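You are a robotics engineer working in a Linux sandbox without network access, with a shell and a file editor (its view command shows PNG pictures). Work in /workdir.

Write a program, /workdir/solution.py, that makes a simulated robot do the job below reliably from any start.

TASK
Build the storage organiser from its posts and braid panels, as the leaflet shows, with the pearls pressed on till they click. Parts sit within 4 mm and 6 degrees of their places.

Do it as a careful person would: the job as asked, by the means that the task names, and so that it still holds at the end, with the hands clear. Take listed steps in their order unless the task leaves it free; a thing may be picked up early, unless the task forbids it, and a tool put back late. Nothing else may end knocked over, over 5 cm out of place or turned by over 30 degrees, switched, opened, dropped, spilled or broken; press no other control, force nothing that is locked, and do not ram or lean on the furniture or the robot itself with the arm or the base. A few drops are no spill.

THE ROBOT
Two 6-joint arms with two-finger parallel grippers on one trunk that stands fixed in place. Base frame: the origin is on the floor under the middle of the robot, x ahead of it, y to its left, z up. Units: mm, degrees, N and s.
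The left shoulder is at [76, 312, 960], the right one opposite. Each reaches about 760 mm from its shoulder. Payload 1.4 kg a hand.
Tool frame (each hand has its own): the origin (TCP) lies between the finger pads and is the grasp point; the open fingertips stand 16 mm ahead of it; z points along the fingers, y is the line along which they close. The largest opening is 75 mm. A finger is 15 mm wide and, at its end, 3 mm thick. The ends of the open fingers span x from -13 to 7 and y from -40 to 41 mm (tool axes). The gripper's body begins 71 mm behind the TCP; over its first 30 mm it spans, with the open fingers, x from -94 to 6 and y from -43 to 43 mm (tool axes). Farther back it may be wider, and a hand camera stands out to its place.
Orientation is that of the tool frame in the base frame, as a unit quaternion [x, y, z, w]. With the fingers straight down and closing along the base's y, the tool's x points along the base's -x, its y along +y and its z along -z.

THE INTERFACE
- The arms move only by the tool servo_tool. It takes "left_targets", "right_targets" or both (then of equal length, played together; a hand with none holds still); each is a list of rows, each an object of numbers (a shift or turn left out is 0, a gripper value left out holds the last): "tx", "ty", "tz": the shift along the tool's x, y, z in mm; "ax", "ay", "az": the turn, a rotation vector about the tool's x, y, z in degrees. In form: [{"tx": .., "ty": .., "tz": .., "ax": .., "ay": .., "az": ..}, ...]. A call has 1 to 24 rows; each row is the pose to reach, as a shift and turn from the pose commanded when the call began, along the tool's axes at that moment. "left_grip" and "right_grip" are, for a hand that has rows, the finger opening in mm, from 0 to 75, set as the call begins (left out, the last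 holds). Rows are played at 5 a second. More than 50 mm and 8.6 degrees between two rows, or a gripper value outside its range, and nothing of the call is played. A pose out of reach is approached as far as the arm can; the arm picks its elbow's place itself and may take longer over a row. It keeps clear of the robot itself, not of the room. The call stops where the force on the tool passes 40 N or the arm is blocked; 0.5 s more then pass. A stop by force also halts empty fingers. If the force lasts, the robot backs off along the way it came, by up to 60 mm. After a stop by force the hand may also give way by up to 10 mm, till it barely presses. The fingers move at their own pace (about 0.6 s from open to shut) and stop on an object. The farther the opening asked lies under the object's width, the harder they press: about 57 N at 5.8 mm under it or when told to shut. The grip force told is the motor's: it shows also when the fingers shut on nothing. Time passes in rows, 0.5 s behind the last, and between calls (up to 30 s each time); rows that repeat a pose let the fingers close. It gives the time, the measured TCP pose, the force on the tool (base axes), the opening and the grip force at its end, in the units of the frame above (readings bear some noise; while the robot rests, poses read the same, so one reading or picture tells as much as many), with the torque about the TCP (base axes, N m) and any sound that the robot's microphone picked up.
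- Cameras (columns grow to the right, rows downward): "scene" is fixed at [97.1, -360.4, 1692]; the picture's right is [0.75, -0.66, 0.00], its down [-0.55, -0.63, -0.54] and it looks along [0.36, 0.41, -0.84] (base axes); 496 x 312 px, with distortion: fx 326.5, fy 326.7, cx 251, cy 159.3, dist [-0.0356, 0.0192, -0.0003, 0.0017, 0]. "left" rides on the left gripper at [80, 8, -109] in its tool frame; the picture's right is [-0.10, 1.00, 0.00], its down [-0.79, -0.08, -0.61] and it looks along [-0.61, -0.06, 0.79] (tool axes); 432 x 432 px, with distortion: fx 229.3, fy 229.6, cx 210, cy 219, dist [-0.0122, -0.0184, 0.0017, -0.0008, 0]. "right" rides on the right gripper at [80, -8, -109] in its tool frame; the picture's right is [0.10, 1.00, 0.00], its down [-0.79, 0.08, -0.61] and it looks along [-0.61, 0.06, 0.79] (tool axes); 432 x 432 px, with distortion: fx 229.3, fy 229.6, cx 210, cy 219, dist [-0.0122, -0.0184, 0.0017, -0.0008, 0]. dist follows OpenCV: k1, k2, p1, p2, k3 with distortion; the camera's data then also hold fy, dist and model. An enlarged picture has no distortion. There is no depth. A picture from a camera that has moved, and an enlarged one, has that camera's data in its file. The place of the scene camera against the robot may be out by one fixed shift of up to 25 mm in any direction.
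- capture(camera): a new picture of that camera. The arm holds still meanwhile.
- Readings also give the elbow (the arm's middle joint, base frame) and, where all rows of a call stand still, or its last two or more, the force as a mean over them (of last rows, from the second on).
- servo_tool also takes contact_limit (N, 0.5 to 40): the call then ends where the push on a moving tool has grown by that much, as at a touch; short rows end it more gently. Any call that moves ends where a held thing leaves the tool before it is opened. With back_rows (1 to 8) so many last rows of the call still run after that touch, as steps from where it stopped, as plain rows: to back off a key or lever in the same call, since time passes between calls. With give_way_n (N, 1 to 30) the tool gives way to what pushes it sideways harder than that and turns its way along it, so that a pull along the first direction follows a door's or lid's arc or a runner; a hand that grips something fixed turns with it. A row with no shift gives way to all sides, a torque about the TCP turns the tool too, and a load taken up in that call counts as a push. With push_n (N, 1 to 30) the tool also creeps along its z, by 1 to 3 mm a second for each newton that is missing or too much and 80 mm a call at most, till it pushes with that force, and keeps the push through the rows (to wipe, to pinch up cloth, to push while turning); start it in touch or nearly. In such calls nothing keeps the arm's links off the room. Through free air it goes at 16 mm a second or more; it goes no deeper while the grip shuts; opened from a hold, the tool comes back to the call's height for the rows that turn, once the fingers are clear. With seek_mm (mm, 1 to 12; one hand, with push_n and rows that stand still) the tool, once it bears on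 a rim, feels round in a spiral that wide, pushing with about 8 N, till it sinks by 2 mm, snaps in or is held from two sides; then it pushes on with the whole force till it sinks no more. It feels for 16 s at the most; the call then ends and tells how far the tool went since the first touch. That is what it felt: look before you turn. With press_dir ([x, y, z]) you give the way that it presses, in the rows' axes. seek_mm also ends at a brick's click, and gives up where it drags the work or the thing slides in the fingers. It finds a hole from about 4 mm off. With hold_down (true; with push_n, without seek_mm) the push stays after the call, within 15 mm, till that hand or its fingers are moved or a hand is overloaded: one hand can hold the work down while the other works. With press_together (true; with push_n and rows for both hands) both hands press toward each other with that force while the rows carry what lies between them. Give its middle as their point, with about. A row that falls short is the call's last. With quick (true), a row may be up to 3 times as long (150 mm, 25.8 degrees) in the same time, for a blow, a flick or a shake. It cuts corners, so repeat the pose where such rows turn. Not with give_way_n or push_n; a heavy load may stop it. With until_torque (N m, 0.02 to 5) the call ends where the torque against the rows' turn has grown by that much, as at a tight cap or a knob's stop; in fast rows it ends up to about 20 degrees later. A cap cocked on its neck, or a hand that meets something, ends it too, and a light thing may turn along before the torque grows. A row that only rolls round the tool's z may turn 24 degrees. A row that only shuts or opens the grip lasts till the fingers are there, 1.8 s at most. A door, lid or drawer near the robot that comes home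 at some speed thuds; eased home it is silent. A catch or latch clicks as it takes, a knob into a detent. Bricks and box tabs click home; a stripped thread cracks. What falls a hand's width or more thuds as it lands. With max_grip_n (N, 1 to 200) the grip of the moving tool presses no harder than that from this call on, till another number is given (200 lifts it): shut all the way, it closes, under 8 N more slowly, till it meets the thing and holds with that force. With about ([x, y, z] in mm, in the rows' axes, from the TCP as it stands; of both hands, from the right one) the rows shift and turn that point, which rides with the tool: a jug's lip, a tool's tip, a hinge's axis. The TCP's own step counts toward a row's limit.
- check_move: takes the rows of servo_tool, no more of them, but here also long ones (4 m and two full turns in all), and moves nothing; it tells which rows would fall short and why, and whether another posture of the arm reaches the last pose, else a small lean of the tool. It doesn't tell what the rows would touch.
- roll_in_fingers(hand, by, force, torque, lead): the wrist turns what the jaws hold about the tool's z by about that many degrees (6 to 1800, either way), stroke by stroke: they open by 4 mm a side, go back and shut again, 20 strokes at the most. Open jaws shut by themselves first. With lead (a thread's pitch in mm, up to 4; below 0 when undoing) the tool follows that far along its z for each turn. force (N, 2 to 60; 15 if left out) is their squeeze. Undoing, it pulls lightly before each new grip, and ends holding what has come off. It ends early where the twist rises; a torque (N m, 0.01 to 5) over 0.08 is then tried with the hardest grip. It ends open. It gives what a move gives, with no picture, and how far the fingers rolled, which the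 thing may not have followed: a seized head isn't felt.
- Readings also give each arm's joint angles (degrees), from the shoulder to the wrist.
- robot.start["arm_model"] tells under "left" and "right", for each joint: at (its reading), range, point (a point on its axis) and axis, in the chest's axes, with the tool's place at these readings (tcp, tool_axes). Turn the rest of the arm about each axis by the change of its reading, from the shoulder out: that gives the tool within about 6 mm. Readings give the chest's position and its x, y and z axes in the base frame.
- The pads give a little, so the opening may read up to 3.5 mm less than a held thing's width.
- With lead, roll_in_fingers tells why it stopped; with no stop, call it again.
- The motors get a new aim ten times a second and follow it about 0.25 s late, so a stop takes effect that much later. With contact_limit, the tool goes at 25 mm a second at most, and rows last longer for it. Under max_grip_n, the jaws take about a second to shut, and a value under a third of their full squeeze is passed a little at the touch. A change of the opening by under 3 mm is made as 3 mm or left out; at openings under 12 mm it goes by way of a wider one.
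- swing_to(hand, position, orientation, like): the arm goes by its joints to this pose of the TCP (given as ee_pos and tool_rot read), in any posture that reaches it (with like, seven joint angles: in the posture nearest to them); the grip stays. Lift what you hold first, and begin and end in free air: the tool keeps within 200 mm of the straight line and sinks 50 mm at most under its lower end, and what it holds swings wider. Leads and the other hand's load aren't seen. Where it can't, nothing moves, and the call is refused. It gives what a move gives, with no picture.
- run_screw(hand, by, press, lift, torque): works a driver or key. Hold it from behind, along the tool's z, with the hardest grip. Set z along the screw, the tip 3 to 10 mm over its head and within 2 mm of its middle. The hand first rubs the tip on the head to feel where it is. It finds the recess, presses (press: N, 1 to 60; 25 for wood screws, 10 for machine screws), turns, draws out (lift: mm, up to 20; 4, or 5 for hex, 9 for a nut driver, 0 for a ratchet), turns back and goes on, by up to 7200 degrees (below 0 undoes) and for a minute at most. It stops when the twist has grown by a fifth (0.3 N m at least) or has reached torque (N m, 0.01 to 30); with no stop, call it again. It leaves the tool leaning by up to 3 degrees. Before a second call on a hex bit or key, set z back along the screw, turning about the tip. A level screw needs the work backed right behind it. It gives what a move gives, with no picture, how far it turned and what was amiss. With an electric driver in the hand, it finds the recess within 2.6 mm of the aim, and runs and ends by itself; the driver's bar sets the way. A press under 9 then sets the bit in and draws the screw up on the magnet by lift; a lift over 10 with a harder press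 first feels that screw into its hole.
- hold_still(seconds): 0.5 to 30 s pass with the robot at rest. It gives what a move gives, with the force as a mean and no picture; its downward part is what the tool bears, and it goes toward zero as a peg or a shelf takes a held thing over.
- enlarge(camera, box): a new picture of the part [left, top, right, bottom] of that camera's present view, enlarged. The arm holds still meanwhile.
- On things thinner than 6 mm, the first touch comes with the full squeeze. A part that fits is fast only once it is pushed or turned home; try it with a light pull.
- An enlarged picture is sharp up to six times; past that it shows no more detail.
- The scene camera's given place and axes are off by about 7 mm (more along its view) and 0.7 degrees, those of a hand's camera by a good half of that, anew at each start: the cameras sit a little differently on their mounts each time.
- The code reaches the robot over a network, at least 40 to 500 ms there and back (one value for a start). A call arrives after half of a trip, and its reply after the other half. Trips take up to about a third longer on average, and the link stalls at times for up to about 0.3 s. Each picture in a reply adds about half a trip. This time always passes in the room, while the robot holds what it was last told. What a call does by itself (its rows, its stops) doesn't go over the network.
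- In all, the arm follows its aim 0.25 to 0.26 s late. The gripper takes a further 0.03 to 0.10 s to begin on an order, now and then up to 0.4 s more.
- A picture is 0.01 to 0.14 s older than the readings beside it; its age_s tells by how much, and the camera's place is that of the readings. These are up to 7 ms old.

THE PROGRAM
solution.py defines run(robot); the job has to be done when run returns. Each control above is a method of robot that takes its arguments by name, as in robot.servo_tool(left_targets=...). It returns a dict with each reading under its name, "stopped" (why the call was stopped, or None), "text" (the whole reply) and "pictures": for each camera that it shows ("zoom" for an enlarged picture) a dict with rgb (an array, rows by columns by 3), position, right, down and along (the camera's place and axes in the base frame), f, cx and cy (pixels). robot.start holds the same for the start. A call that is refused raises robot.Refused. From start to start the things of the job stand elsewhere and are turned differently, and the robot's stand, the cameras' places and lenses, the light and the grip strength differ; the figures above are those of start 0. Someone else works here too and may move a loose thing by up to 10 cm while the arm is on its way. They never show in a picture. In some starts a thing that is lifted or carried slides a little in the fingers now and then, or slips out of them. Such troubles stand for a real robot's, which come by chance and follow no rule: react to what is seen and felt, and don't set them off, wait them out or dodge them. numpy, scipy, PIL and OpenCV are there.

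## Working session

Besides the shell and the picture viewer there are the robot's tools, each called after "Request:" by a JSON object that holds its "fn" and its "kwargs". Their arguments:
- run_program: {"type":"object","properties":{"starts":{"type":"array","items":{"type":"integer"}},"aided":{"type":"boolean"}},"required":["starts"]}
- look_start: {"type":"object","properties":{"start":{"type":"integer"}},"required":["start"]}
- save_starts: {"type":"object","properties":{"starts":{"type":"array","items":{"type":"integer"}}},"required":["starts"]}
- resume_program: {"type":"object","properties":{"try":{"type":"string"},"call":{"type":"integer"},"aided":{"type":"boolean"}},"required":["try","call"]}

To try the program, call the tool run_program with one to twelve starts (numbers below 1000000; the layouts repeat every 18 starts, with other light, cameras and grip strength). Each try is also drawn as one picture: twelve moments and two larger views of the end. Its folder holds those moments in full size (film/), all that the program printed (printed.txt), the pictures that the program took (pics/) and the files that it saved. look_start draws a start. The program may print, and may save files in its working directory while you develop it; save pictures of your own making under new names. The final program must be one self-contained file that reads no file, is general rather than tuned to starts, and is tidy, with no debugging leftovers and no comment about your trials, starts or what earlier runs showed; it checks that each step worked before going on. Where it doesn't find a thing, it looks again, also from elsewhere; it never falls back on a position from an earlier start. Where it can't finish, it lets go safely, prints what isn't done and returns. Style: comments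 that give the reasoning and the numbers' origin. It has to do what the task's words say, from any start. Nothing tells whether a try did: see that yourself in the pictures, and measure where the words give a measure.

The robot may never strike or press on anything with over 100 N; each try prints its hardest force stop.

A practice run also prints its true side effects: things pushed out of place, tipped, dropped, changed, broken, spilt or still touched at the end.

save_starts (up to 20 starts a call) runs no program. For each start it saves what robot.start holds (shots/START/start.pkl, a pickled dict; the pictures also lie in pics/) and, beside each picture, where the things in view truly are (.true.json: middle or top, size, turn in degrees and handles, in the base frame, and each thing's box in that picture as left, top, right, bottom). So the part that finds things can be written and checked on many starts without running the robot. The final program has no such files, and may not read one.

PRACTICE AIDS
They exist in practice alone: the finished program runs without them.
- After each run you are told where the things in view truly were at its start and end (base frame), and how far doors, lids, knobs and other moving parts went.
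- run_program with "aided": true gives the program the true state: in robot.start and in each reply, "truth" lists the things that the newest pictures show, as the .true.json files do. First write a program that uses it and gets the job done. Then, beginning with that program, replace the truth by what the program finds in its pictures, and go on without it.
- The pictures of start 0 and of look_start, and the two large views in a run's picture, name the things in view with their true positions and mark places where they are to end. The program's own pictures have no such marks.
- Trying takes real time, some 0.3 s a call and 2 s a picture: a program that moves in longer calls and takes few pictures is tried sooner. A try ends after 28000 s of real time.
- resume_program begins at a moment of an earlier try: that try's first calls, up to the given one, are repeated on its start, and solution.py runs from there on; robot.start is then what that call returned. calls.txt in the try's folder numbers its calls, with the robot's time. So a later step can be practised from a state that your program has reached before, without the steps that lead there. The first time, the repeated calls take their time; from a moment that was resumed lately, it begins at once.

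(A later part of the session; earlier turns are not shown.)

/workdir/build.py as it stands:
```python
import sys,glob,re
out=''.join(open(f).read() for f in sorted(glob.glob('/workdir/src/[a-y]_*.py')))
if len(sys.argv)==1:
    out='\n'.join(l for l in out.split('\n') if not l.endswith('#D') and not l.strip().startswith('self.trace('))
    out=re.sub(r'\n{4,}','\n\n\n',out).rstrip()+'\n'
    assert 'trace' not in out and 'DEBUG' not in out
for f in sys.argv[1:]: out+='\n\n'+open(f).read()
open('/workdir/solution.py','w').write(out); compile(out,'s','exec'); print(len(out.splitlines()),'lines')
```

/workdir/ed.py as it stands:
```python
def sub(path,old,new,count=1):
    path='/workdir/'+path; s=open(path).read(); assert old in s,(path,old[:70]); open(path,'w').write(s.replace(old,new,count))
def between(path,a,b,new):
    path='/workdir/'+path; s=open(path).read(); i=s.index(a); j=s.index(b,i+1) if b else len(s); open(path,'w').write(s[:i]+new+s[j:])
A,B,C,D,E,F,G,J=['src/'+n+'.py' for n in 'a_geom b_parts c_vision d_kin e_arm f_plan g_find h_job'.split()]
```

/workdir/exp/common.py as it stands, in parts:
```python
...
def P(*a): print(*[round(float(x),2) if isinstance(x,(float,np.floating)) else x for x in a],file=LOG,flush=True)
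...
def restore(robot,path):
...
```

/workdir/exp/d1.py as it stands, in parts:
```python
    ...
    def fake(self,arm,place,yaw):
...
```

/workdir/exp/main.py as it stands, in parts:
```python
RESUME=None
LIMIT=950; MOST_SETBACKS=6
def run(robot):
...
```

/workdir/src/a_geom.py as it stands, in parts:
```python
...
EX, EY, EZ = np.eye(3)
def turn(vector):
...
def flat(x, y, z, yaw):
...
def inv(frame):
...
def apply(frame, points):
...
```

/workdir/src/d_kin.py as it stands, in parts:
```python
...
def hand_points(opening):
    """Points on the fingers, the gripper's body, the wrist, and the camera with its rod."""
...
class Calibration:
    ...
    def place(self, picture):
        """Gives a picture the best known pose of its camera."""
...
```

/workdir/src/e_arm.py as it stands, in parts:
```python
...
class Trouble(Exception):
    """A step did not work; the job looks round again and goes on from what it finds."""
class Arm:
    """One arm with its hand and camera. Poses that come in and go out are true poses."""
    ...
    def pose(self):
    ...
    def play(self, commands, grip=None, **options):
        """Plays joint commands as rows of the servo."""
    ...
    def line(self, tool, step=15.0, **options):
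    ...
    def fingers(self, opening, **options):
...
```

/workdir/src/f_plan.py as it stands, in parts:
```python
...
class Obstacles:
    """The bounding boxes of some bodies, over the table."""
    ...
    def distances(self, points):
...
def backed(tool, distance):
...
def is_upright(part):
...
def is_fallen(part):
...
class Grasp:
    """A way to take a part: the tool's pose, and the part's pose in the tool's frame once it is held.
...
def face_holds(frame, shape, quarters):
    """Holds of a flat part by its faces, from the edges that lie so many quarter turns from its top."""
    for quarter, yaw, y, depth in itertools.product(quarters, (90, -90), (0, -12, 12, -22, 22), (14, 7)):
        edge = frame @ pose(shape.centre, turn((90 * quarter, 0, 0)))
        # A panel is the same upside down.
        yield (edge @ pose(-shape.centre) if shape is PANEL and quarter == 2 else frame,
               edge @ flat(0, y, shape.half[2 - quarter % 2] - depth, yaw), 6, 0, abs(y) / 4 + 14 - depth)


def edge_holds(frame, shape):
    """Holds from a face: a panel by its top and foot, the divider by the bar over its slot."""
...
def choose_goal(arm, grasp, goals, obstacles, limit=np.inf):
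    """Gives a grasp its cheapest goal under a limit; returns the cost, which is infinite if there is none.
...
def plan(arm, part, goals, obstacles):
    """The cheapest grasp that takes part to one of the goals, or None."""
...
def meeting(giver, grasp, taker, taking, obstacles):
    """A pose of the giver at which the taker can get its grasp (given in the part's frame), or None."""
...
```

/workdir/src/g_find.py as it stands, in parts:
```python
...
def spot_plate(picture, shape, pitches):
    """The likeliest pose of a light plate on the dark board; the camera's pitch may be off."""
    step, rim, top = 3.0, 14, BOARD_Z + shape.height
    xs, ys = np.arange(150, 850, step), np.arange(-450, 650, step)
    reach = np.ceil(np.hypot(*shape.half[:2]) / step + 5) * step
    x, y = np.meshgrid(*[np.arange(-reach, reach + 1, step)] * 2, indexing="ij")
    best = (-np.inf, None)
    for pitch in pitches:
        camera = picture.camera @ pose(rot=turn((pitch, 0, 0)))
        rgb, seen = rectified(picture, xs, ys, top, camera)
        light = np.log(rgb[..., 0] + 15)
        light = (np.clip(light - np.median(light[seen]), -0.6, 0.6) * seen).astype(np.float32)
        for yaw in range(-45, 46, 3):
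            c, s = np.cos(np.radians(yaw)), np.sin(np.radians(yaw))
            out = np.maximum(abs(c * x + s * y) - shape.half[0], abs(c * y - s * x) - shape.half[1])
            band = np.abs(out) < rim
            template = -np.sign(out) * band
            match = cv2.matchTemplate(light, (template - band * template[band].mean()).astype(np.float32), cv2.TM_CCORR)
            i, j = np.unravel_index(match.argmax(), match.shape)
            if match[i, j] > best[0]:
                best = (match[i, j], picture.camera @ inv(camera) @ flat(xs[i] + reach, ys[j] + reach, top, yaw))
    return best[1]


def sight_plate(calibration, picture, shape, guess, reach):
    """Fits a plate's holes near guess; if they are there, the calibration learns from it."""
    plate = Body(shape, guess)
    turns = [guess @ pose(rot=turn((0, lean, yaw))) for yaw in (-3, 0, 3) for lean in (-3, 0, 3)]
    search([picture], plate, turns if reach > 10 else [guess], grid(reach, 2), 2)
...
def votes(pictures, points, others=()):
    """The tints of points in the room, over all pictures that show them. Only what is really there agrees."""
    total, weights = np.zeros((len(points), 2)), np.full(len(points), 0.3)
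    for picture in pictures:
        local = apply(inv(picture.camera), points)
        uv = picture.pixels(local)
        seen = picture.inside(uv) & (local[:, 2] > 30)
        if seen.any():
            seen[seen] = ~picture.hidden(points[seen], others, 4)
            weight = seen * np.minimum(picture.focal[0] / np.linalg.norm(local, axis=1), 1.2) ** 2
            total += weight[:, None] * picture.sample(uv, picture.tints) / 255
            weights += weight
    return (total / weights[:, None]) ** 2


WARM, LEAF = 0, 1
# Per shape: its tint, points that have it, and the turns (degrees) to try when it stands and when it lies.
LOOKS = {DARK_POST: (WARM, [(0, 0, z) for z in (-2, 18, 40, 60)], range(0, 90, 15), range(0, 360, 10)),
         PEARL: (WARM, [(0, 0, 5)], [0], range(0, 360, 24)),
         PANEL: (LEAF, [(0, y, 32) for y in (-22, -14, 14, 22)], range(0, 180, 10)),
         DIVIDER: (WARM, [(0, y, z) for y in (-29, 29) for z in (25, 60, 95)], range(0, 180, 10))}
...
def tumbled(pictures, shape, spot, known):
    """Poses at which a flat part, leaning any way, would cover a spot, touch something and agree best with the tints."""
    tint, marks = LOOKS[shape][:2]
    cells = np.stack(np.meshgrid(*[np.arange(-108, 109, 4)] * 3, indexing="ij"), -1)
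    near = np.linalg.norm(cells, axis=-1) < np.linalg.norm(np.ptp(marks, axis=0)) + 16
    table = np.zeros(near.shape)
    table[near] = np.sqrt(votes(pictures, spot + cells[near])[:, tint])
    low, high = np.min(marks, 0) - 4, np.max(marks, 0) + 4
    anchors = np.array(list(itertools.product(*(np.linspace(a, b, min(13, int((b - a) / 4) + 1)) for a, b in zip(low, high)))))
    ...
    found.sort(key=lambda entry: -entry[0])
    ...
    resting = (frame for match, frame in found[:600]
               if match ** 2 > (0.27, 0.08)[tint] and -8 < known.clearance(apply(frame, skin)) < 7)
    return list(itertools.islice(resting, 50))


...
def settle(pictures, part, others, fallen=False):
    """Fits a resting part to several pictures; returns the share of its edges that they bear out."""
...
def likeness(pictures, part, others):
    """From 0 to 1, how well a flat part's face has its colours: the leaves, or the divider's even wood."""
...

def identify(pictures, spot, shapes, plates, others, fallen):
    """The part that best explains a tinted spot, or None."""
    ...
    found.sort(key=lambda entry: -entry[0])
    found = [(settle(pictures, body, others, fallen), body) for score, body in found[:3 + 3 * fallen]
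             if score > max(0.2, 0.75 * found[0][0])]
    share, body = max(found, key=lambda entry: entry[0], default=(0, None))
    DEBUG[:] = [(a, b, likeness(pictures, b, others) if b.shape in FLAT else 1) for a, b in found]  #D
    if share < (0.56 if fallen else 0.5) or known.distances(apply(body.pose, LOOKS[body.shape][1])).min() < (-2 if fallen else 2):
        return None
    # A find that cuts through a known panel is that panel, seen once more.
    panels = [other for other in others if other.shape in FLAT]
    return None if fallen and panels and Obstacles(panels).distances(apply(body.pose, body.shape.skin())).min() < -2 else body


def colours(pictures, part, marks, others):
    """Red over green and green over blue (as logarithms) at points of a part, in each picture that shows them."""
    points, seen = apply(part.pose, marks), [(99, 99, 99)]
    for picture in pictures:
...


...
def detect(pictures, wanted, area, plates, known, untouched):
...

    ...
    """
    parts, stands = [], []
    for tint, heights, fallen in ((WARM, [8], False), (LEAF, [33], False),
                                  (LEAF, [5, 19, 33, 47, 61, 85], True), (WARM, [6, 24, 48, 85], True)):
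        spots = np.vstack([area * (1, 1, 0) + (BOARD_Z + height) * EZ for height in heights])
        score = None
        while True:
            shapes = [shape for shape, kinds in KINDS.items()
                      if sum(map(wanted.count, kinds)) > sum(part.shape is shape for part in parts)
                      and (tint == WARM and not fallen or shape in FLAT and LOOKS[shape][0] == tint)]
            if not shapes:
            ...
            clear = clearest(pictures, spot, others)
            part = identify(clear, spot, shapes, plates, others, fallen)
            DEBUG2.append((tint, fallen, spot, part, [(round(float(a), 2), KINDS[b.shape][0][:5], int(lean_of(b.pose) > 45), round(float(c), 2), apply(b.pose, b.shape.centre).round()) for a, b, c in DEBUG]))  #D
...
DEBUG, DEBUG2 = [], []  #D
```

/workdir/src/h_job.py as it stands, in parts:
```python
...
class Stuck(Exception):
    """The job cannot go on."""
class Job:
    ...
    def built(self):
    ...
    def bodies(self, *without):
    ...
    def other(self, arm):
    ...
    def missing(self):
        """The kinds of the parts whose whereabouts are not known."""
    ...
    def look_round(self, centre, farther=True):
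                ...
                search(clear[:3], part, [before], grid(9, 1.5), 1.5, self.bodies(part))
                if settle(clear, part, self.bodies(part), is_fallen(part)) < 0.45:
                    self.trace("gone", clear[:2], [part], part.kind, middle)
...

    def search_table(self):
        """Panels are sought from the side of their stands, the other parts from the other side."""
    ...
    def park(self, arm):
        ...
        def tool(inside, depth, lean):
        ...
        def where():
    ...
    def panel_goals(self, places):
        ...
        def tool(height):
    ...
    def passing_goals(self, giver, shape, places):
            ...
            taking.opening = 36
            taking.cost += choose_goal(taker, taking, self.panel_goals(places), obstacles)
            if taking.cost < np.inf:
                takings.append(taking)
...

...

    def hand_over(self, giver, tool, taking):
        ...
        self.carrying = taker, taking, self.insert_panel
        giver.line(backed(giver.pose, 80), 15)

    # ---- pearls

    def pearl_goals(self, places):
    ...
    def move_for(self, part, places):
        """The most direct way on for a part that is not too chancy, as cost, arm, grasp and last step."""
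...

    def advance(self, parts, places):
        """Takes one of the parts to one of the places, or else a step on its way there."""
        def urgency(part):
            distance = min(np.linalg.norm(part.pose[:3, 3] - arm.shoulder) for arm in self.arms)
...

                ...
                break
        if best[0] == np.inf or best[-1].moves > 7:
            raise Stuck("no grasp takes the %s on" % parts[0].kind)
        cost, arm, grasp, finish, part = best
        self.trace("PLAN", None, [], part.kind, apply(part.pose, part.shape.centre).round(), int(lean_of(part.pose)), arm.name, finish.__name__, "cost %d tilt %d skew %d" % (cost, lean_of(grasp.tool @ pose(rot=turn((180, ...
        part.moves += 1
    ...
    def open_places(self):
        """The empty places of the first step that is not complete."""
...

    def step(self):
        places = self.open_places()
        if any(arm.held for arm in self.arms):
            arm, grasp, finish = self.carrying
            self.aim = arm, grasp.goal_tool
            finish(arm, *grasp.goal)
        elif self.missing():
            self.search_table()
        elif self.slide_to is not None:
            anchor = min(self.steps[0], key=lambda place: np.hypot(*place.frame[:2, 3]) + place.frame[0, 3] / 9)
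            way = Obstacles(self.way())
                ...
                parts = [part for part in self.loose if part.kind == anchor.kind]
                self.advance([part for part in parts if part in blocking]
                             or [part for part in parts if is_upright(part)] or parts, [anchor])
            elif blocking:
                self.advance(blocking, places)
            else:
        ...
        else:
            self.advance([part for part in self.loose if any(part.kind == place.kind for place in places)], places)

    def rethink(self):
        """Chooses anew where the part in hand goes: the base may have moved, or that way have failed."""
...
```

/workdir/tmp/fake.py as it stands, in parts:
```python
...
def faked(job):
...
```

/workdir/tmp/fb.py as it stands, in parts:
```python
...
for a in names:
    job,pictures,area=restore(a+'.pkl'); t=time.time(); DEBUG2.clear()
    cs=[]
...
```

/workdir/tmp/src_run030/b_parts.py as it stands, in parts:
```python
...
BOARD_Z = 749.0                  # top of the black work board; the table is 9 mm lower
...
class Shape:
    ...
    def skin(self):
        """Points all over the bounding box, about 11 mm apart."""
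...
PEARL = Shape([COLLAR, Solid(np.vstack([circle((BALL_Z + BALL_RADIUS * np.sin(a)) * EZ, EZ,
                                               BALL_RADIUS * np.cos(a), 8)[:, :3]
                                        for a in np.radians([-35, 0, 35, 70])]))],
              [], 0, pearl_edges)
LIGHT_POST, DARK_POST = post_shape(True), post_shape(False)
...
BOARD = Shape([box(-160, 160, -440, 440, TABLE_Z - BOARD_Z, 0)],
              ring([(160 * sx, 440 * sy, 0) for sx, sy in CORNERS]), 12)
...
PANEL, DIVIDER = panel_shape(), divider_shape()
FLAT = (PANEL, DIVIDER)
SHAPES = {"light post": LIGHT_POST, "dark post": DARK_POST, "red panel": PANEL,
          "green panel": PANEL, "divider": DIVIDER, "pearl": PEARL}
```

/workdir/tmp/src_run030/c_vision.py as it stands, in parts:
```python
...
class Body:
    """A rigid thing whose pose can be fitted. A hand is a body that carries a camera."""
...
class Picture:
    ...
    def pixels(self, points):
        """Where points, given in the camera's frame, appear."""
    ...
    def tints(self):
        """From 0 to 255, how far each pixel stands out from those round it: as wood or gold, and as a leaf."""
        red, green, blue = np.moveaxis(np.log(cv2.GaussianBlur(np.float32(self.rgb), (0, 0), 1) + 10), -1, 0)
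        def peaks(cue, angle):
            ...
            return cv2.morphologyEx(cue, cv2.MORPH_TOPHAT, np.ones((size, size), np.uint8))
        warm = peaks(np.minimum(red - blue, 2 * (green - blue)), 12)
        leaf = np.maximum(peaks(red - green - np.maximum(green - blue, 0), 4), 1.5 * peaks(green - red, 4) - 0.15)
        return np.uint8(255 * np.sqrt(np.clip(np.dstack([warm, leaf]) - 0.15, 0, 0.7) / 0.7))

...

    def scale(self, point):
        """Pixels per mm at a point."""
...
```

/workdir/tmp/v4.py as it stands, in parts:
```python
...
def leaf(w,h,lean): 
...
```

```bash
cd /workdir && cat > /tmp/e5.py <<'E'
from ed import *
sub(C,'''how far each pixel stands out from those round it: as wood or gold, and as a leaf."""''','''how far each pixel stands out from those round it: as wood or gold, as a leaf, as a board."""''')
sub(C,'''        warm = peaks(np.minimum(red - blue, 2 * (green - blue)), 12)
''','''        warm, broad = (peaks(np.minimum(red - blue, 2 * (green - blue)), angle) for angle in (12, 32))
''')
sub(C,'np.dstack([warm, leaf])','np.dstack([warm, leaf, broad])')
sub(C,'''    def scale(self, point):''','''    def bleached(self, panels):
        """A copy in which the leaves of these panels are grey, so that they are not taken for those of another."""
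        mask = np.zeros(self.rgb.shape[:2], np.uint8)
        for panel in panels:
            corners = apply(inv(self.camera) @ panel.pose, LEAF_PATCH)
            if corners[:, 2].min() > 30:
                cv2.fillConvexPoly(mask, cv2.convexHull(np.int32(np.clip(self.pixels(corners), -2000, 2000))), 1)
        twin = copy.copy(self)
        twin.rgb = np.where(mask[..., None], self.rgb.max(2, keepdims=True), self.rgb)
        vars(twin).pop("tints", None)
        return twin

    def scale(self, point):''')
sub(B,'''FLAT = (PANEL, DIVIDER)
''','''FLAT = (PANEL, DIVIDER)
LEAF_PATCH = np.array(list(itertools.product((-5, 5), (-34, 34), (21, 41))))      # a panel's leaves, with 3 mm to spare
''')
sub(G,'total, weights = np.zeros((len(points), 2))','total, weights = np.zeros((len(points), 3))')
sub(G,'WARM, LEAF = 0, 1','WARM, LEAF, BROAD = 0, 1, 2')
sub(G,'''    tint, marks = LOOKS[shape][:2]
    cells''','''    tint, marks = LEAF if shape is PANEL else BROAD, LOOKS[shape][1]
    cells''')
sub(G,'''if match ** 2 > (0.27, 0.08)[tint] and -8''','''if match ** 2 > (0.08 if tint == LEAF else 0.2) and -8''')
between(G,'''    found = [(settle(pictures, body, others, fallen), body) for score''','''def colours(''','''    found = [(settle(pictures, body, others, fallen), body) for score, body in found[:3 + 3 * fallen]
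             if score > max(0.2, 0.75 * found[0][0])]
    DEBUG[:] = [(a, b, likeness(pictures, b, others) if b.shape in FLAT else 1) for a, b in found]  #D
    if not untouched:
        # Rope has edges all over, so away from its stand a flat part has to show its colours too.
        found = [(share, body) for share, body in found if body.shape not in FLAT
                 or likeness(pictures, body, others) > (0.55 if body.shape is PANEL else 0.75)]
    share, body = max(found, key=lambda entry: entry[0], default=(0, None))
    if share > 0.5 - 0.03 * fallen and known.distances(apply(body.pose, LOOKS[body.shape][1])).min() > (-2 if fallen else 2):
        return body
    return None


''')
sub(G,'def identify(pictures, spot, shapes, plates, others, fallen):','def identify(pictures, spot, shapes, plates, others, fallen, untouched):')
sub(G,'part = identify(clear, spot, shapes, plates, others, fallen)','part = identify(clear, spot, shapes, plates, others, fallen, untouched and not fallen)')
sub(G,'''    parts, stands = [], []
    for tint, heights, fallen in ((WARM, [8], False), (LEAF, [33], False),
                                  (LEAF, [5, 19, 33, 47, 61, 85], True), (WARM, [6, 24, 48, 85], True)):
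        spots = np.vstack([area * (1, 1, 0) + (BOARD_Z + height) * EZ for height in heights])
        score = None
        while True:
''','''    parts, stands = [], []
    if any(SHAPES[kind] is PANEL for kind in wanted):
        pictures = [picture.bleached([body for body in known if body.shape is PANEL]) for picture in pictures]
    for tint, heights, fallen in ((WARM, [8], False), (LEAF, [33], False),
                                  (LEAF, [5, 19, 33, 47, 61, 85], True), (BROAD, [6, 24, 48, 85], True)):
        spots = np.vstack([area * (1, 1, 0) + (BOARD_Z + height) * EZ for height in heights])
        score = None
        for _ in range(12 if fallen else 200):
''')
sub(G,'''                      and (tint == WARM and not fallen or shape in FLAT and LOOKS[shape][0] == tint)]''','''                      and (tint == WARM or shape is (PANEL if tint == LEAF else DIVIDER))]''')
sub('tmp/fb.py',"job,pictures,area=restore(a+'.pkl'); t=time.time()","job,pictures,area=restore(a+'.pkl'); [vars(p).pop('tints',0) for p in pictures]; job.places[0].part=job.places[0].part or Body(LIGHT_POST,pose((0,0,0))); job.loose=[p for p in job.loose if p.shape in FLAT or job.built()[1:] or p is not [q for q in job.loose if q.kind=='light post'][0]]; t=time.time()")
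E
python3 /tmp/e5.py; (timeout 560 python3 tmp/fb.py 0 > tmp/o1.txt 2>&1 & timeout 560 python3 tmp/fb.py 1 > tmp/o2.txt 2>&1; wait); sort tmp/o1.txt tmp/o2.txt | cut -c1-170
```

```text
30_start21/find460   green  6s want in ['T'] out [] true [(0.65, 0.8)] false [(0.28, 0.59), (0.3, 0.55)]
32_start0/find115    red p  6s want in ['T'] out [] true [(0.71, 0.8)] false [(0.35, 0.47), (0.27, 0.44)]
32_start1/find118    red p  4s none in [] out [] true [] false [(0.43, 0.0), (0.32, 0.0)]
32_start1/find144    red p  6s want in ['T'] out [] true [(0.73, 0.86)] false [(0.45, 0.68), (0.38, 0.48)]
32_start1/find172    divid 108s none in [] out [] true [] false [(0.56, 0.75), (0.53, 0.74)]
32_start1/find190    divid 86s none in [] out [] true [] false [(0.42, 0.21), (0.42, 0.19)]
32_start1/find207    divid 18s none in [] out [] true [] false [(0.38, 0.02), (0.39, 0.0)]
32_start14/find115   red p  6s want in ['T'] out [] true [(0.75, 0.86)] false [(0.35, 0.33), (0.39, 0.21)]
32_start3/find116    red p  9s none in [] out [] true [] false [(0.4, 0.0), (0.41, 0.0)]
32_start8/find116    red p  6s want in ['T'] out [] true [(0.67, 0.86)] false [(0.29, 0.67), (0.29, 0.67)]
33_start0/find116    red p  5s want in ['T'] out [] true [(0.6, 0.79)] false [(0.24, 0.48), (0.24, 0.47)]
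33_start0/find157    red p  7s want in ['T'] out [] true [(0.63, 0.89)] false [(0.33, 0.61), (0.31, 0.6)]
33_start0/find206    divid  7s want in ['T'] out [] true [(0.54, 0.94)] false [(0.27, 0.95), (0.23, 0.95)]
33_start0/find228    green  6s want in ['T'] out [] true [(0.71, 0.9)] false [(0.29, 0.45), (0.27, 0.29)]
33_start0/find244    green  6s want in ['T'] out [] true [(0.71, 0.89)] false [(0.28, 0.3), (0.24, 0.32)]
33_start0/find288    green  6s want in ['T'] out [] true [(0.67, 0.82)] false [(0.28, 0.47), (0.25, 0.31)]
33_start1/find115    red p  6s want in ['T'] out [] true [(0.59, 0.8)] false [(0.26, 0.49), (0.26, 0.37)]
33_start1/find159    red p  1s want in ['T'] out [] true [(0.68, 0.6)] false []
33_start1/find186    divid 25s want in ['T'] out [] true [(0.57, 0.92)] false [(0.26, 0.89), (0.23, 0.83)]
33_start14/find115   red p  6s want in ['T'] out [] true [(0.71, 0.88)] false [(0.41, 0.59), (0.3, 0.62)]
33_start14/find158   red p  4s want in ['T'] out [] true [(0.72, 0.85)] false []
33_start14/find188   red p 12s none in [] out [] true [] false [(0.34, 0.21), (0.32, 0.21)]
33_start14/find225   red p  7s none in [] out [] true [] false [(0.34, 0.38), (0.32, 0.32)]
33_start14/find238   red p  3s none in [] out [] true [] false []
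33_start3/find116    red p  4s want in ['T'] out [] true [(0.51, 0.82)] false [(0.28, 0.66)]
33_start3/find165    red p 32s none in [] out [] true [] false [(0.4, 0.62), (0.36, 0.58)]
33_start3/find177    red p 19s none in [] out [] true [] false [(0.35, 0.42), (0.3, 0.48)]
33_start8/find115    red p  4s want in ['T'] out [] true [(0.64, 0.84)] false [(0.3, 0.53), (0.32, 0.43)]
33_start8/find159    red p  6s want in ['T'] out [] true [(0.71, 0.86)] false [(0.36, 0.39), (0.31, 0.32)]
33_start8/find186    divid 16s want in ['T'] out [] true [(0.48, 0.94)] false [(0.31, 0.8), (0.31, 0.79)]
33_start8/find208    divid 101s want in [] out ['F'] true [] false [(0.48, 0.92), (0.45, 0.91)]
```

```bash
cd /workdir && cat > /tmp/e6.py <<'E'
from ed import *
sub(G,'else 0.75)]','else 0.82)]')
sub(G,'share > 0.5 - 0.03 * fallen','share > 0.5 - 0.06 * fallen')
sub(J,'is_fallen(part)) < 0.45:','is_fallen(part)) < 0.45 - 0.07 * is_fallen(part):')
E
python3 /tmp/e6.py; cat > tmp/g5.py <<'E'
import sys; sys.path.insert(0,'tmp')
from fake import *
import lib,collections
job=restore('030_start19/'+sorted([f.split('/')[-1] for f in lib._g.glob('runs/030_start19/state*.pkl')],key=lambda s:int(s[5:-4]))[-7]); faked(job)
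print([p.kind for p in job.open_places()],job.base.pose[:3,3])
part=[p for p in job.loose if p.shape is DIVIDER][0]; part.stand=None
b=job.base.pose[:3,3]
for (x,y) in [(b[0]-30,b[1]-200),(b[0]+20,b[1]+200)]:
  for yaw in range(0,360,45):
    part.pose=flat(x,y,BOARD_Z+3,yaw)@pose(rot=turn((0,90,0)))@pose(-DIVIDER.centre); part.home=part.pose
    obs=Obstacles(job.bodies(part)); out=[]
    for arm in job.arms:
        g=plan(arm,part,lambda g:[((),[g.tool],0)],obs); out.append(round(g.cost) if g else None)
    t=time.time(); m=job.move_for(part,job.open_places())
    print(round(x),round(y),yaw,'gap %.0f'%Obstacles(job.bodies(part,job.board)).distances(apply(part.pose,DIVIDER.skin())).min(),out,m[0],*([m[1].name,m[3].__name__] if len(m)>1 else []),'%.0fs'%(time.time()-t),flush=True)
E
timeout 560 python3 tmp/g5.py
```

```text
['pearl', 'pearl', 'pearl'] [365.3   74.98 766.35]Traceback (most recent call last):
  File "/workdir/tmp/g5.py", line 6, in <module>
    part=[p for p in job.loose if p.shape is DIVIDER][0]; part.stand=None
         ~~~~~~~~~~~~~~~~~~~~~~~~~~~~~~~~~~~~~~~~~~~~^^^
IndexError: list index out of range
```

```bash
cd /workdir && python3 - <<'E'
s=open('tmp/g5.py').read()
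a=s.index("job=restore"); b=s.index("print([p.kind")
s=s[:a]+"""for f in sorted(lib._g.glob('runs/030_start19/state*.pkl'),key=lambda s:int(s.split('state')[1][:-4])):
    job=restore(f[5:])
    if job.open_places()[0].kind=='divider': break
faked(job)
"""+s[b:]
open('tmp/g5.py','w').write(s)
E
timeout 560 python3 tmp/g5.py
```

```text
['divider'] [363.2   73.37 765.02]
333 -127 0 gap 14 [38, 38] inf 21s
333 -127 45 gap 11 [38, 38] inf 23s
333 -127 90 gap 3 [56, 56] inf 13s
333 -127 135 gap 10 [38, 55] inf 17s
333 -127 180 gap 14 [37, 37] inf 22s
333 -127 225 gap 11 [45, 39] inf 18s
333 -127 270 gap 3 [67, 38] inf 12s
333 -127 315 gap 10 [63, 38] inf 17s
383 273 0 gap -4 [88, None] inf 17s
383 273 45 gap 2 [38, None] inf 14s
383 273 90 gap 4 [38, None] inf 13s
383 273 135 gap -2 [64, 175] inf 12s
383 273 180 gap -4 [38, 100] inf 18s
383 273 225 gap 2 [38, None] inf 14s
383 273 270 gap 4 [46, None] inf 12s
383 273 315 gap -2 [41, None] inf 13s
```

```bash
cd /workdir && cat > /tmp/e7.py <<'E'
from ed import *
sub(F,'''    for quarter, yaw, y, depth in itertools.product(quarters, (90, -90), (0, -12, 12, -22, 22), (14, 7)):
''','''    # Only the corners of the divider's handle are clear of a hand that holds the bar between them.
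    places = (0, -12, 12, -22, 22) + (-28, 28) * (shape is DIVIDER)
    for quarter, yaw, y, depth in itertools.product(quarters, (90, -90), places, (14, 7)):
''')
E
python3 /tmp/e7.py; sed -i 's/range(0,360,45)/range(0,360,60)/' tmp/g5.py; timeout 560 python3 tmp/g5.py
```

```text
['divider'] [363.2   73.37 765.02]
333 -127 0 gap 14 [38, 38] inf 47s
333 -127 60 gap 11 [38, 38] inf 42s
333 -127 120 gap 11 [41, 88] inf 18s
333 -127 180 gap 14 [37, 37] 146.56441263746473 right hand_over 27s
333 -127 240 gap 11 [56, 41] 141.33333333333334 right hand_over 27s
333 -127 300 gap 11 [None, 38] 149.33333333333334 right hand_over 24s
383 273 0 gap -4 [88, None] inf 25s
383 273 60 gap 11 [38, None] inf 17s
383 273 120 gap -0 [38, None] inf 15s
383 273 180 gap -4 [38, 100] inf 20s
383 273 240 gap 11 [38, None] inf 13s
383 273 300 gap -0 [44, 164] inf 18s
```

```bash
cd /workdir && cat > tmp/g6.py <<'E'
exec(open('tmp/g5.py').read().split('for (x,y)')[0])
obstacles=Obstacles(job.bodies(part))
for giver in job.arms:
    taker=job.other(giver); takings=[]
    for (*hold, cost), tilt in itertools.product(face_holds(np.eye(4), DIVIDER, (0, 2)), range(-31, 54, 14)):
        taking = Grasp(*hold, tilt, 0, 0, cost); taking.opening = 36
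        taking.cost += choose_goal(taker, taking, job.panel_goals(job.open_places()), obstacles)
        if taking.cost < np.inf: takings.append((taking,tilt))
    print(taker.name,[(t.tool[1:3,3].round().tolist(),tilt,int(t.tool[1,0]>0),round(t.cost)) for t,tilt in takings if abs(t.tool[1,3])>20 and t.tool[2,3]<100])
    for (*hold,cost) in list(edge_holds(np.eye(4),DIVIDER))[:12:2]:
      for tilt in (-10,18):
        g=Grasp(*hold,tilt,0,0,cost); own,other=hand_points(24),hand_points(36)
        gaps=[min(cdist(own - leaving * EZ, apply(backed(g.held@t.tool, coming), other)).min() for leaving, coming in ((0, 0), (0, 20), (0, 45), (20, 0), (45, 0))) for t,_ in takings]
        print('  ',g.tool[:3,3].round(),g.tool[:3,0],tilt,'best gap %.0f'%max(gaps),sum(np.array(gaps)>16),sum(meeting(giver,g,taker,t,obstacles) is not None for t,_ in takings))
E
timeout 560 python3 tmp/g6.py | cut -c1-400
```

```text
['divider'] [363.2   73.37 765.02]
right [([-22.0, 94.0], 25, 0, 6), ([-22.0, 94.0], 39, 0, 9), ([-22.0, 94.0], 53, 0, 12), ([22.0, 94.0], 25, 0, 6), ([22.0, 94.0], 39, 0, 6), ([22.0, 94.0], 53, 0, 6), ([-28.0, 94.0], 25, 0, 7), ([-28.0, 94.0], 39, 0, 24), ([-28.0, 94.0], 53, 0, 34), ([28.0, 94.0], 25, 0, 7), ([28.0, 94.0], 39, 0, 7), ([28.0, 94.0], 53, 0, 7), ([-22.0, 94.0], 25, 1, 6), ([-22.0, 94.0], 39, 1, 6), ([-22.0, 94.0], 53
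   [  8.   1. 103.] [ 0.17 -0.98  0.  ] -10 best gap 9 0 0
   [  9.  -1. 103.] [-0.31 -0.95  0.  ] 18 best gap 3 0 0
   [  8.  -7. 103.] [ 0.17 -0.98  0.  ] -10 best gap 3 0 0
   [  9.  -9. 103.] [-0.31 -0.95  0.  ] 18 best gap 4 0 0
   [  8.   9. 103.] [ 0.17 -0.98  0.  ] -10 best gap 15 0 0
   [  9.   7. 103.] [-0.31 -0.95  0.  ] 18 best gap 9 0 0
   [  8.  -1. 103.] [0.17 0.98 0.  ] -10 best gap 9 0 0
   [  9.   1. 103.] [-0.31  0.95  0.  ] 18 best gap 3 0 0
   [  8.  -9. 103.] [0.17 0.98 0.  ] -10 best gap 15 0 0
   [  9.  -7. 103.] [-0.31  0.95  0.  ] 18 best gap 9 0 0
   [  8.   7. 103.] [0.17 0.98 0.  ] -10 best gap 3 0 0
   [  9.   9. 103.] [-0.31  0.95  0.  ] 18 best gap 4 0 0
left [([-22.0, 94.0], 11, 0, 6), ([-22.0, 94.0], 25, 0, 6), ([-22.0, 94.0], 39, 0, 11), ([-22.0, 94.0], 53, 0, 18), ([22.0, 94.0], 11, 0, 6), ([22.0, 94.0], 25, 0, 6), ([22.0, 94.0], 39, 0, 6), ([22.0, 94.0], 53, 0, 6), ([-28.0, 94.0], 11, 0, 7), ([-28.0, 94.0], 25, 0, 8), ([-28.0, 94.0], 39, 0, 31), ([28.0, 94.0], 11, 0, 7), ([28.0, 94.0], 25, 0, 7), ([28.0, 94.0], 39, 0, 7), ([28.0, 94.0], 53, 0
   [  8.   1. 103.] [ 0.17 -0.98  0.  ] -10 best gap 13 0 0
   [  9.  -1. 103.] [-0.31 -0.95  0.  ] 18 best gap 3 0 0
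   [  8.  -7. 103.] [ 0.17 -0.98  0.  ] -10 best gap 5 0 0
   [  9.  -9. 103.] [-0.31 -0.95  0.  ] 18 best gap 4 0 0
   [  8.   9. 103.] [ 0.17 -0.98  0.  ] -10 best gap 20 2 0
   [  9.   7. 103.] [-0.31 -0.95  0.  ] 18 best gap 9 0 0
   [  8.  -1. 103.] [0.17 0.98 0.  ] -10 best gap 13 0 0
   [  9.   1. 103.] [-0.31  0.95  0.  ] 18 best gap 3 0 0
   [  8.  -9. 103.] [0.17 0.98 0.  ] -10 best gap 20 2 0
   [  9.  -7. 103.] [-0.31  0.95  0.  ] 18 best gap 9 0 0
   [  8.   7. 103.] [0.17 0.98 0.  ] -10 best gap 5 0 0
   [  9.   9. 103.] [-0.31  0.95  0.  ] 18 best gap 4 0 0
```

```bash
cd /workdir && cat > /tmp/e8.py <<'E'
from ed import *
sub(F,'''    # Only the corners of the divider's handle are clear of a hand that holds the bar between them.
    places = (0, -12, 12, -22, 22) + (-28, 28) * (shape is DIVIDER)
    for quarter, yaw, y, depth in itertools.product(quarters, (90, -90), places, (14, 7)):
''','''    for quarter, yaw, y, depth in itertools.product(quarters, (90, -90), (0, -12, 12, -22, 22), (14, 7)):
''')
sub(J,'''            taking.cost += choose_goal(taker, taking, self.panel_goals(places), obstacles)
''','''            # The divider's handle has no room for two hands, so it is passed by its foot, and then back.
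            by_foot = shape is DIVIDER and taking.tool[2, 3] < 30
            taking.cost += 100 + abs(tilt - 18) if by_foot else choose_goal(taker, taking, self.panel_goals(places), obstacles)
''')
sub(J,'''        giver.line(backed(giver.pose, 80), 15)
''','''        giver.line(backed(giver.pose, 80), 15)
        if not taking.goal:
            self.rethink()
''')
E
python3 /tmp/e8.py; cat >> tmp/g5.py <<'E'
    if yaw in (0,120) and len(m)>1:
        keep=job.arms[0].joints,job.arms[1].joints
        job.step()
        while any(a.held for a in job.arms): job.step()
        pl=job.steps[3][0]; print('placed',pl.part is part); pl.part=None; job.loose.append(part); part.moves=0
        for a in job.arms: job.park(a)
E
timeout 560 python3 tmp/g5.py 2>&1 | cut -c1-150
```

```text
['divider'] [363.2   73.37 765.02]
333 -127 0 gap 14 [38, 38] 223.76393202250028 right hand_over 169s
   0 PLAN divider [ 333. -127.  752.] 90 right hand_over cost 223 tilt 18 skew 0 [360. -50.] 10
   17 passed 9 5 [0. 0. 0. 0. 0. 0.]
   19 rethink 90.0 hand_over
   27 passed 5 5 [0. 0. 0. 0. 0. 0.]
placed True
333 -127 60 gap 11 [38, 38] 223.76393202250028 right hand_over 128s
333 -127 120 gap 11 [41, 88] 226.57009735182723 left hand_over 71s
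```

```bash
cd /workdir && sed -i 's/taking.cost += 100 + abs(tilt - 18) if by_foot/taking.cost += 10 + abs(tilt - 18) \/ 3 if by_foot/' src/h_job.py && (timeout 400 python3 tmp/g5.py 2>&1 | cut -c1-150 | grep -v "passed\|rethink"); python3 mont.py 4 0.7 runs/033_start0/d0139*.jpg runs/033_start0/d0269*.jpg runs/033_start8/d0139*.jpg runs/033_start14/d0141*.jpg
```

```text
['divider'] [363.2   73.37 765.02]
333 -127 0 gap 14 [38, 38] 129.09726535583363 right hand_over 56s
   0 PLAN divider [ 333. -127.  752.] 90 right hand_over cost 129 tilt 18 skew 0 [360. -50.] 10
placed True
333 -127 60 gap 11 [38, 38] 129.09726535583363 right hand_over 34s
333 -127 120 gap 11 [41, 88] 131.90343068516054 left hand_over 25s
   53 PLAN divider [ 333. -127.  752.] 90 left hand_over cost 131 tilt 10 skew 0 [430. -50.] 10
placed True
333 -127 180 gap 14 [37, 37] 129.09726535583363 right hand_over 73s
333 -127 240 gap 11 [56, 41] 131.90343068516054 right hand_over 40s
333 -127 300 gap 11 [None, 38] 130.04623908609582 right hand_over 30s
383 273 0 gap -4 [88, None] 160.6115963617656 left hand_over 18s
```

View /workdir/tmp/m.png

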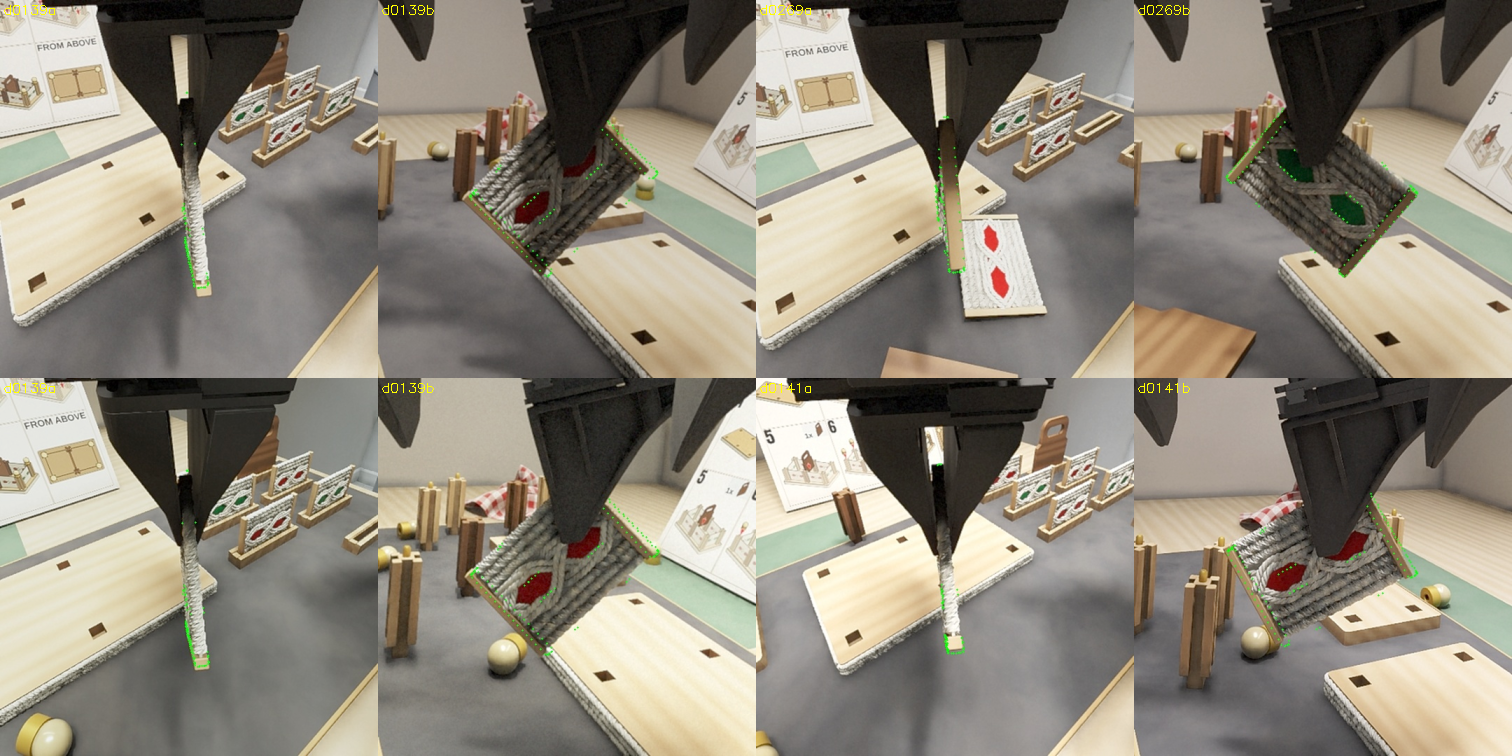

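```bash
cd /workdir && head -1 runs/030_start30/log.txt | tr ')' '\n' | grep pearl | cut -c1-80; grep -E "PLAN pearl|TROUBLE|LOST|STUCK|  ! |gone|rethink|END|found \[\(|set " runs/030_start30/log.txt | tail -n +2| cut -c1-160 | head -30; grep -h "PLAN pearl" runs/030_start*/log.txt | awk '{print $(NF-9)}' | sort | uniq -c | head
```

```text
   90 found [('pearl', [376.0, 159.0, 761.0], 87
, ('pearl', [310.0, 324.0, 761.0], 88
, ('pearl', [333.0, 180.0, 760.0], 87
, ('pearl', [377.0, 372.0, 760.0], 88
   113 PLAN pearl [376. 159. 761.] 87 left set_down cost 43 tilt 19 skew 0 [373. 261.]
   126 set [-3.2  2.6  0.5 -1.1 -1.3  0.5] [-10.1  -2.8  14.8]
   329 TROUBLE the red panel sticks in its grooves
   345 rethink 60.27 insert_panel
  ! 447 servo_tool ['stopped in row 18 (right hand): the held thing left the tool; the commanded pose is now the measured one']
  ! 516 servo_tool ['stopped in row 6 (right hand): the held thing left the tool; the commanded pose is now the measured one']
   516 TROUBLE the right arm did not get there: stopped in row 6 (right hand): the held thing left the tool; the commanded pose is now the measured one
   517 LOST green panel [ 480.2 -174.9  917.9]
   530 found [('green panel', [486.0, -175.0, 779.0], 0)] []
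   534 TROUBLE the green panel is not where it was
   550 TROUBLE the green panel is not where it was
   631 PLAN pearl [374. 266. 764.] 0 left press_pearl cost 16 tilt 10 skew 0 [ 50. 100.]
  ! 640 servo_tool ['stopped in row 1 (left hand): the force on the tool passed its limit at 40 N (the readings are from after the stop); the commanded pose is 
   640 TROUBLE the left arm did not get there: stopped in row 1 (left hand): the force on the tool passed its limit at 40 N (the readings are from after the sto
   655 PLAN pearl [371. 258. 763.] 0 left press_pearl cost 17 tilt 10 skew 0 [ 50. 100.]
  ! 675 servo_tool ['heard: snap']
   679 PLAN pearl [375. 372. 760.] 88 left set_down cost 12 tilt 35 skew 0 [418. 426.]
   692 set [ 5.2 -1.5 -4.7  0.1  1.  -0.2] [-1.   3.1 17. ]
  ! 695 servo_tool ['heard: thud']
   695 PLAN pearl [419. 426. 764.] 0 left press_pearl cost 15 tilt 10 skew 0 [ -50. -100.]
  ! 715 servo_tool ['heard: snap']
   719 PLAN pearl [306. 329. 762.] 87 left set_down cost 21 tilt 25 skew 0 [418. 426.]
   725 TROUBLE the pearl is not where it was
   739 gone pearl [305.9 328.8 761.9]
STUCK not to be found: pearl
END ['pearl', 'pearl'] 543 MB
     60 left
     38 press_pearl
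      1 set_down
```

```bash
cd /workdir && cat > /tmp/e9.py <<'E'
from ed import *
sub(J,'''    def advance(self, parts, places):
        """Takes one of the parts to one of the places, or else a step on its way there."""
''','''    def choose(self, parts, places):
        """The next move toward having one of the parts in one of the places: cost, arm, grasp, last step and part."""
''')
sub(J,'''        if best[0] == np.inf or best[-1].moves > 7:
            raise Stuck("no grasp takes the %s on" % parts[0].kind)
        cost, arm, grasp, finish, part = best
''','''        return best

    def begin(self, move):
        if move[0] == np.inf or move[-1].moves > 7:
            raise Stuck("no grasp takes the next part on")
        cost, arm, grasp, finish, part = move
''')
sub(J,'''    def step(self):
        places = self.open_places()
        if any(arm.held for arm in self.arms):
            arm, grasp, finish = self.carrying
            self.aim = arm, grasp.goal_tool
            finish(arm, *grasp.goal)
        elif self.missing():
            self.search_table()
        elif self.slide_to is not None:
''','''    def securing_move(self, places):
        """A jolt sets a lying pearl rolling, so it is stood up early: at once near the board's rim, else after the posts."""
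        early = places[0] in self.steps[0]
        pearls = [part for part in self.loose if part.shape is PEARL and not is_upright(part) and part.moves < 3
                  and (not early or 0 < min(BOARD.half[:2] - apply(inv(self.board.pose), part.pose[:3, 3])[:2] * (-1, 1)) < 45)]
        move = self.choose(pearls, [])
        return move if move[0] < (50 if early else 120) else None

    def step(self):
        places = self.open_places()
        if any(arm.held for arm in self.arms):
            arm, grasp, finish = self.carrying
            self.aim = arm, grasp.goal_tool
            finish(arm, *grasp.goal)
        elif self.missing():
            self.search_table()
        elif move := self.securing_move(places):
            self.begin(move)
        elif self.slide_to is not None:
''')
sub(J,'''                self.advance([part for part in parts if part in blocking]
                             or [part for part in parts if is_upright(part)] or parts, [anchor])
''','''                self.begin(self.choose([part for part in parts if part in blocking]
                                       or [part for part in parts if is_upright(part)] or parts, [anchor]))
''')
sub(J,'self.advance(blocking, places)','self.begin(self.choose(blocking, places))')
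sub(J,'''            self.advance([part for part in self.loose if any(part.kind == place.kind for place in places)], places)''','''            self.begin(self.choose([part for part in self.loose if any(part.kind == place.kind for place in places)], places))''')
E
python3 /tmp/e9.py; cat tmp/dry.py; for s in 19 20 21 23 24 28 29 30 31 32 34 35; do echo -n "$s: "; grep -c "PLAN" runs/030_start$s/log.txt; done | tr '\n' ' '
```

```text
from lib import *
import sys,time
cv2.setNumThreads(1)
def tr(self,what,pic,b,*a):
    if what=='PLAN': print('  ',*a,'%.0fs'%(time.time()-T[0])); T[0]=time.time()
Job.trace=tr; T=[0]
def go(self,arm,tool,opening=None,make_way=True):
    if arm.room(tool)<0: print('    go out of reach',arm.name,round(arm.room(tool),1))
    arm.joints=arm.joints_at(tool)
def take(self,arm,part,g): self.loose.remove(part); arm.held,arm.grasp=part,g.held; part.stand=None
def insert_post(self,arm,place,yaw,*a):
    part,arm.held=arm.held,None; part.pose=self.base.pose@place.frame@flat(0,0,0,yaw); place.part=part; arm.joints=arm.joints_at(part.pose@inv(arm.grasp))
def insert_panel(self,*a): insert_post(self,*a)
def press_pearl(self,*a): insert_post(self,*a)
def set_down(self,arm,goal,rest): part,arm.held=arm.held,None; part.pose=rest; self.loose.append(part)
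def slide_base(self,post): print('   slide',self.slide_to[:2,3].round()); self.move_base(self.slide_to); self.slide_to=None
for f in (go,take,insert_post,insert_panel,press_pearl,set_down,slide_base): setattr(Job,f.__name__,f)
def hand_over(self,g,tool,tk):
    t=self.other(g); t.held,t.grasp,g.held=g.held,tk.held,None; self.carrying=t,tk,self.insert_panel
Job.hand_over=hand_over
import glob,os
for s in sys.argv[1:]:
    f=min(glob.glob('runs/030_start%s/state*.pkl'%s),key=lambda f:int(f.split('state')[1][:-4]))[5:]
    job=restore(f); t0=T[0]=time.time()
    if os.environ.get('OFF'):
        for k in (1,-1): job.calibration.errors[k].values[3]=float(os.environ['OFF'])
    print(s,job.base.pose[:2,3].round(),job.missing()); job.missing=lambda:[]
    try:
        while job.open_places(): job.step()
    except (Stuck,Trouble,IndexError) as e: print('STUCK',e)
    print('  time',round(time.time()-t0))
19: 21 20: 24 21: 13 23: 21 24: 21 28: 21 29: 24 30: 22 31: 22 32: 24 34: 22 35: 23 
```

```bash
cd /workdir && (timeout 570 python3 tmp/dry.py 19 20 21 23 24 28 > tmp/o1.txt 2>&1 & timeout 570 python3 tmp/dry.py 29 30 31 32 34 35 > tmp/o2.txt 2>&1; wait); cat > tmp/drs.py <<'E'
import re,sys
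for f in sys.argv[1:]:
    for l in open(f):
        m=re.match(r'\s+(\w+)(?: post| panel)? \[.*?\] (\d+) (\w+) (\w+) cost (\d+)',l)
        if m: print(m[1][0]+('_' if int(m[2])>45 else '')+('R' if m[3]=='right' and m[1][0] in 'lp' or m[3]=='right' and 'post' in l else '')+{'set_down':'v','hand_over':'H'}.get(m[4],'')+m[5],end=' ')
        elif l.startswith('  time'): print(l.strip())
        elif 'slide' in l: print('SL',end=' ')
        else: print(l.strip()[:40],end=' ')
E
python3 tmp/drs.py tmp/o1.txt tmp/o2.txt
```

```text
19 [502.  99.] [] d13 SL l4 l0 l0 d0 p_v31 l0 p_v47 p_v88 p_v95 r5 r0 r3 r29 g18 g3 d28 p8 p8 p8 p8 time 39
20 [550.   2.] [] d3 SL l4 l2 l2 d0 p_v46 l9 p_v39 p_v76 p_v21 p_v112 p_v23 r2 r0 r3 r36 g4 g3 d45 p11 p11 p11 p21 time 44
21 [552.  99.] [] d0 p_v55 SL l9 l0 l0 l0 d0 p_v29 p_v34 p_v57 r7 r2 r2 r39 g20 g4 d50 p10 p8 p8 p8 time 31
23 [503.  98.] [] p_v42 d8 l5 SL l0 l0 p_v30 d0 l0 p_v26 r4 r0 r3 r26 g19 g3 d27 p8 p8 pR8 pv96 p8 time 37
24 [552.  51.] [] p_v26 d2 p_v32 SL l7 d0 l0 l0 l0 p_v78 p_v23 p_v78 p_v21 r8 r0 r3 r38 g7 g3 d51 p11 p11 p11 p15 time 33
28 [451. -51.] [] d0 p_Rv69 SL l2 l2 l2 d0 l28 p_v43 p_v43 p_v113 r3 r0 r3 r0 g3 g3 d5 p11 p11 p11 pR8 time 43
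29 [501. 102.] [] d0 p_v82 SL d5 l0 l0 l0 l0 p_v42 p_v21 p_v32 r4 r0 r3 r25 g18 g3 d29 p19 p8 p8 p8 time 29
30 [505.  50.] [] d0 p_v49 p_v75 SL l7 d2 l0 l0 l0 p_v16 p_v24 r2 r0 r3 r26 g4 g3 d34 p11 p11 p11 p14 time 27
31 [500.  50.] [] d1 pv12 SL l4 l0 l0 l0 d0 p_v31 p_v52 p_v97 p_v22 r4 r0 r3 r5 g2 g3 d28 p10 p8 p8 p8 time 23
32 [501. -48.] [] p_v20 dR7 l6 p_v61 SL l4 d0 l0 l6 p_v79 p_v22 p_v92 p_v26 r3 r0 r3 r0 g3 g3 d22 p11 p11 p11 p17 time 46
34 [502.  48.] [] d10 p_v82 SL l0 l0 l0 l0 d0 p_v17 p_v31 p_v80 r2 r0 r3 r26 g8 g3 d33 p17 p8 p8 p8 time 24
35 [503.  47.] [] d0 l2 SL l11 l0 d0 l0 p_v53 p_v54 p_v58 p_v83 p_v20 r2 r0 r3 r32 g4 g3 d34 p10 p8 p8 p8 time 34
```

```bash
cd /workdir && cat > exp/inject.py <<'E'
# development only: lets one flat part fall in transit, to practise the recovery
import random
INJ=dict(n=0,armed=False,rng=None)
_ip=Job.insert_panel; _follow=Arm.follow
def insert_panel(self,arm,place,yaw):
    if INJ['rng'] is None:
        INJ['rng']=random.Random(int(self.base.pose[0,3]*1000)); INJ['k']=INJ['rng'].choice([0,1,2,3,4,5,5,4,6])
    INJ['armed']=INJ['n']==INJ['k']; INJ['n']+=1
    return _ip(self,arm,place,yaw)
Job.insert_panel=insert_panel
def follow(self,path,rest=0,**o):
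    if INJ['armed'] and self.held and 'grip' in o and len(path)>4:
        INJ['armed']=False; k=max(1,int(len(path)*INJ['rng'].uniform(.15,.85)))
        _follow(self,path[:k]); P('   INJECT',COUNT[0],self.held.kind,(self.pose@self.grasp)[:3,3])
        self.play(path[k:k+2],grip=20); self.fingers(0); raise Trouble('injected')
    return _follow(self,path,rest,**o)
Arm.follow=follow
E
sed -i 's/LIMIT=950/LIMIT=1000/' exp/main.py; python3 build.py exp/common.py exp/main.py exp/inject.py
```

```text
2679 lines
```

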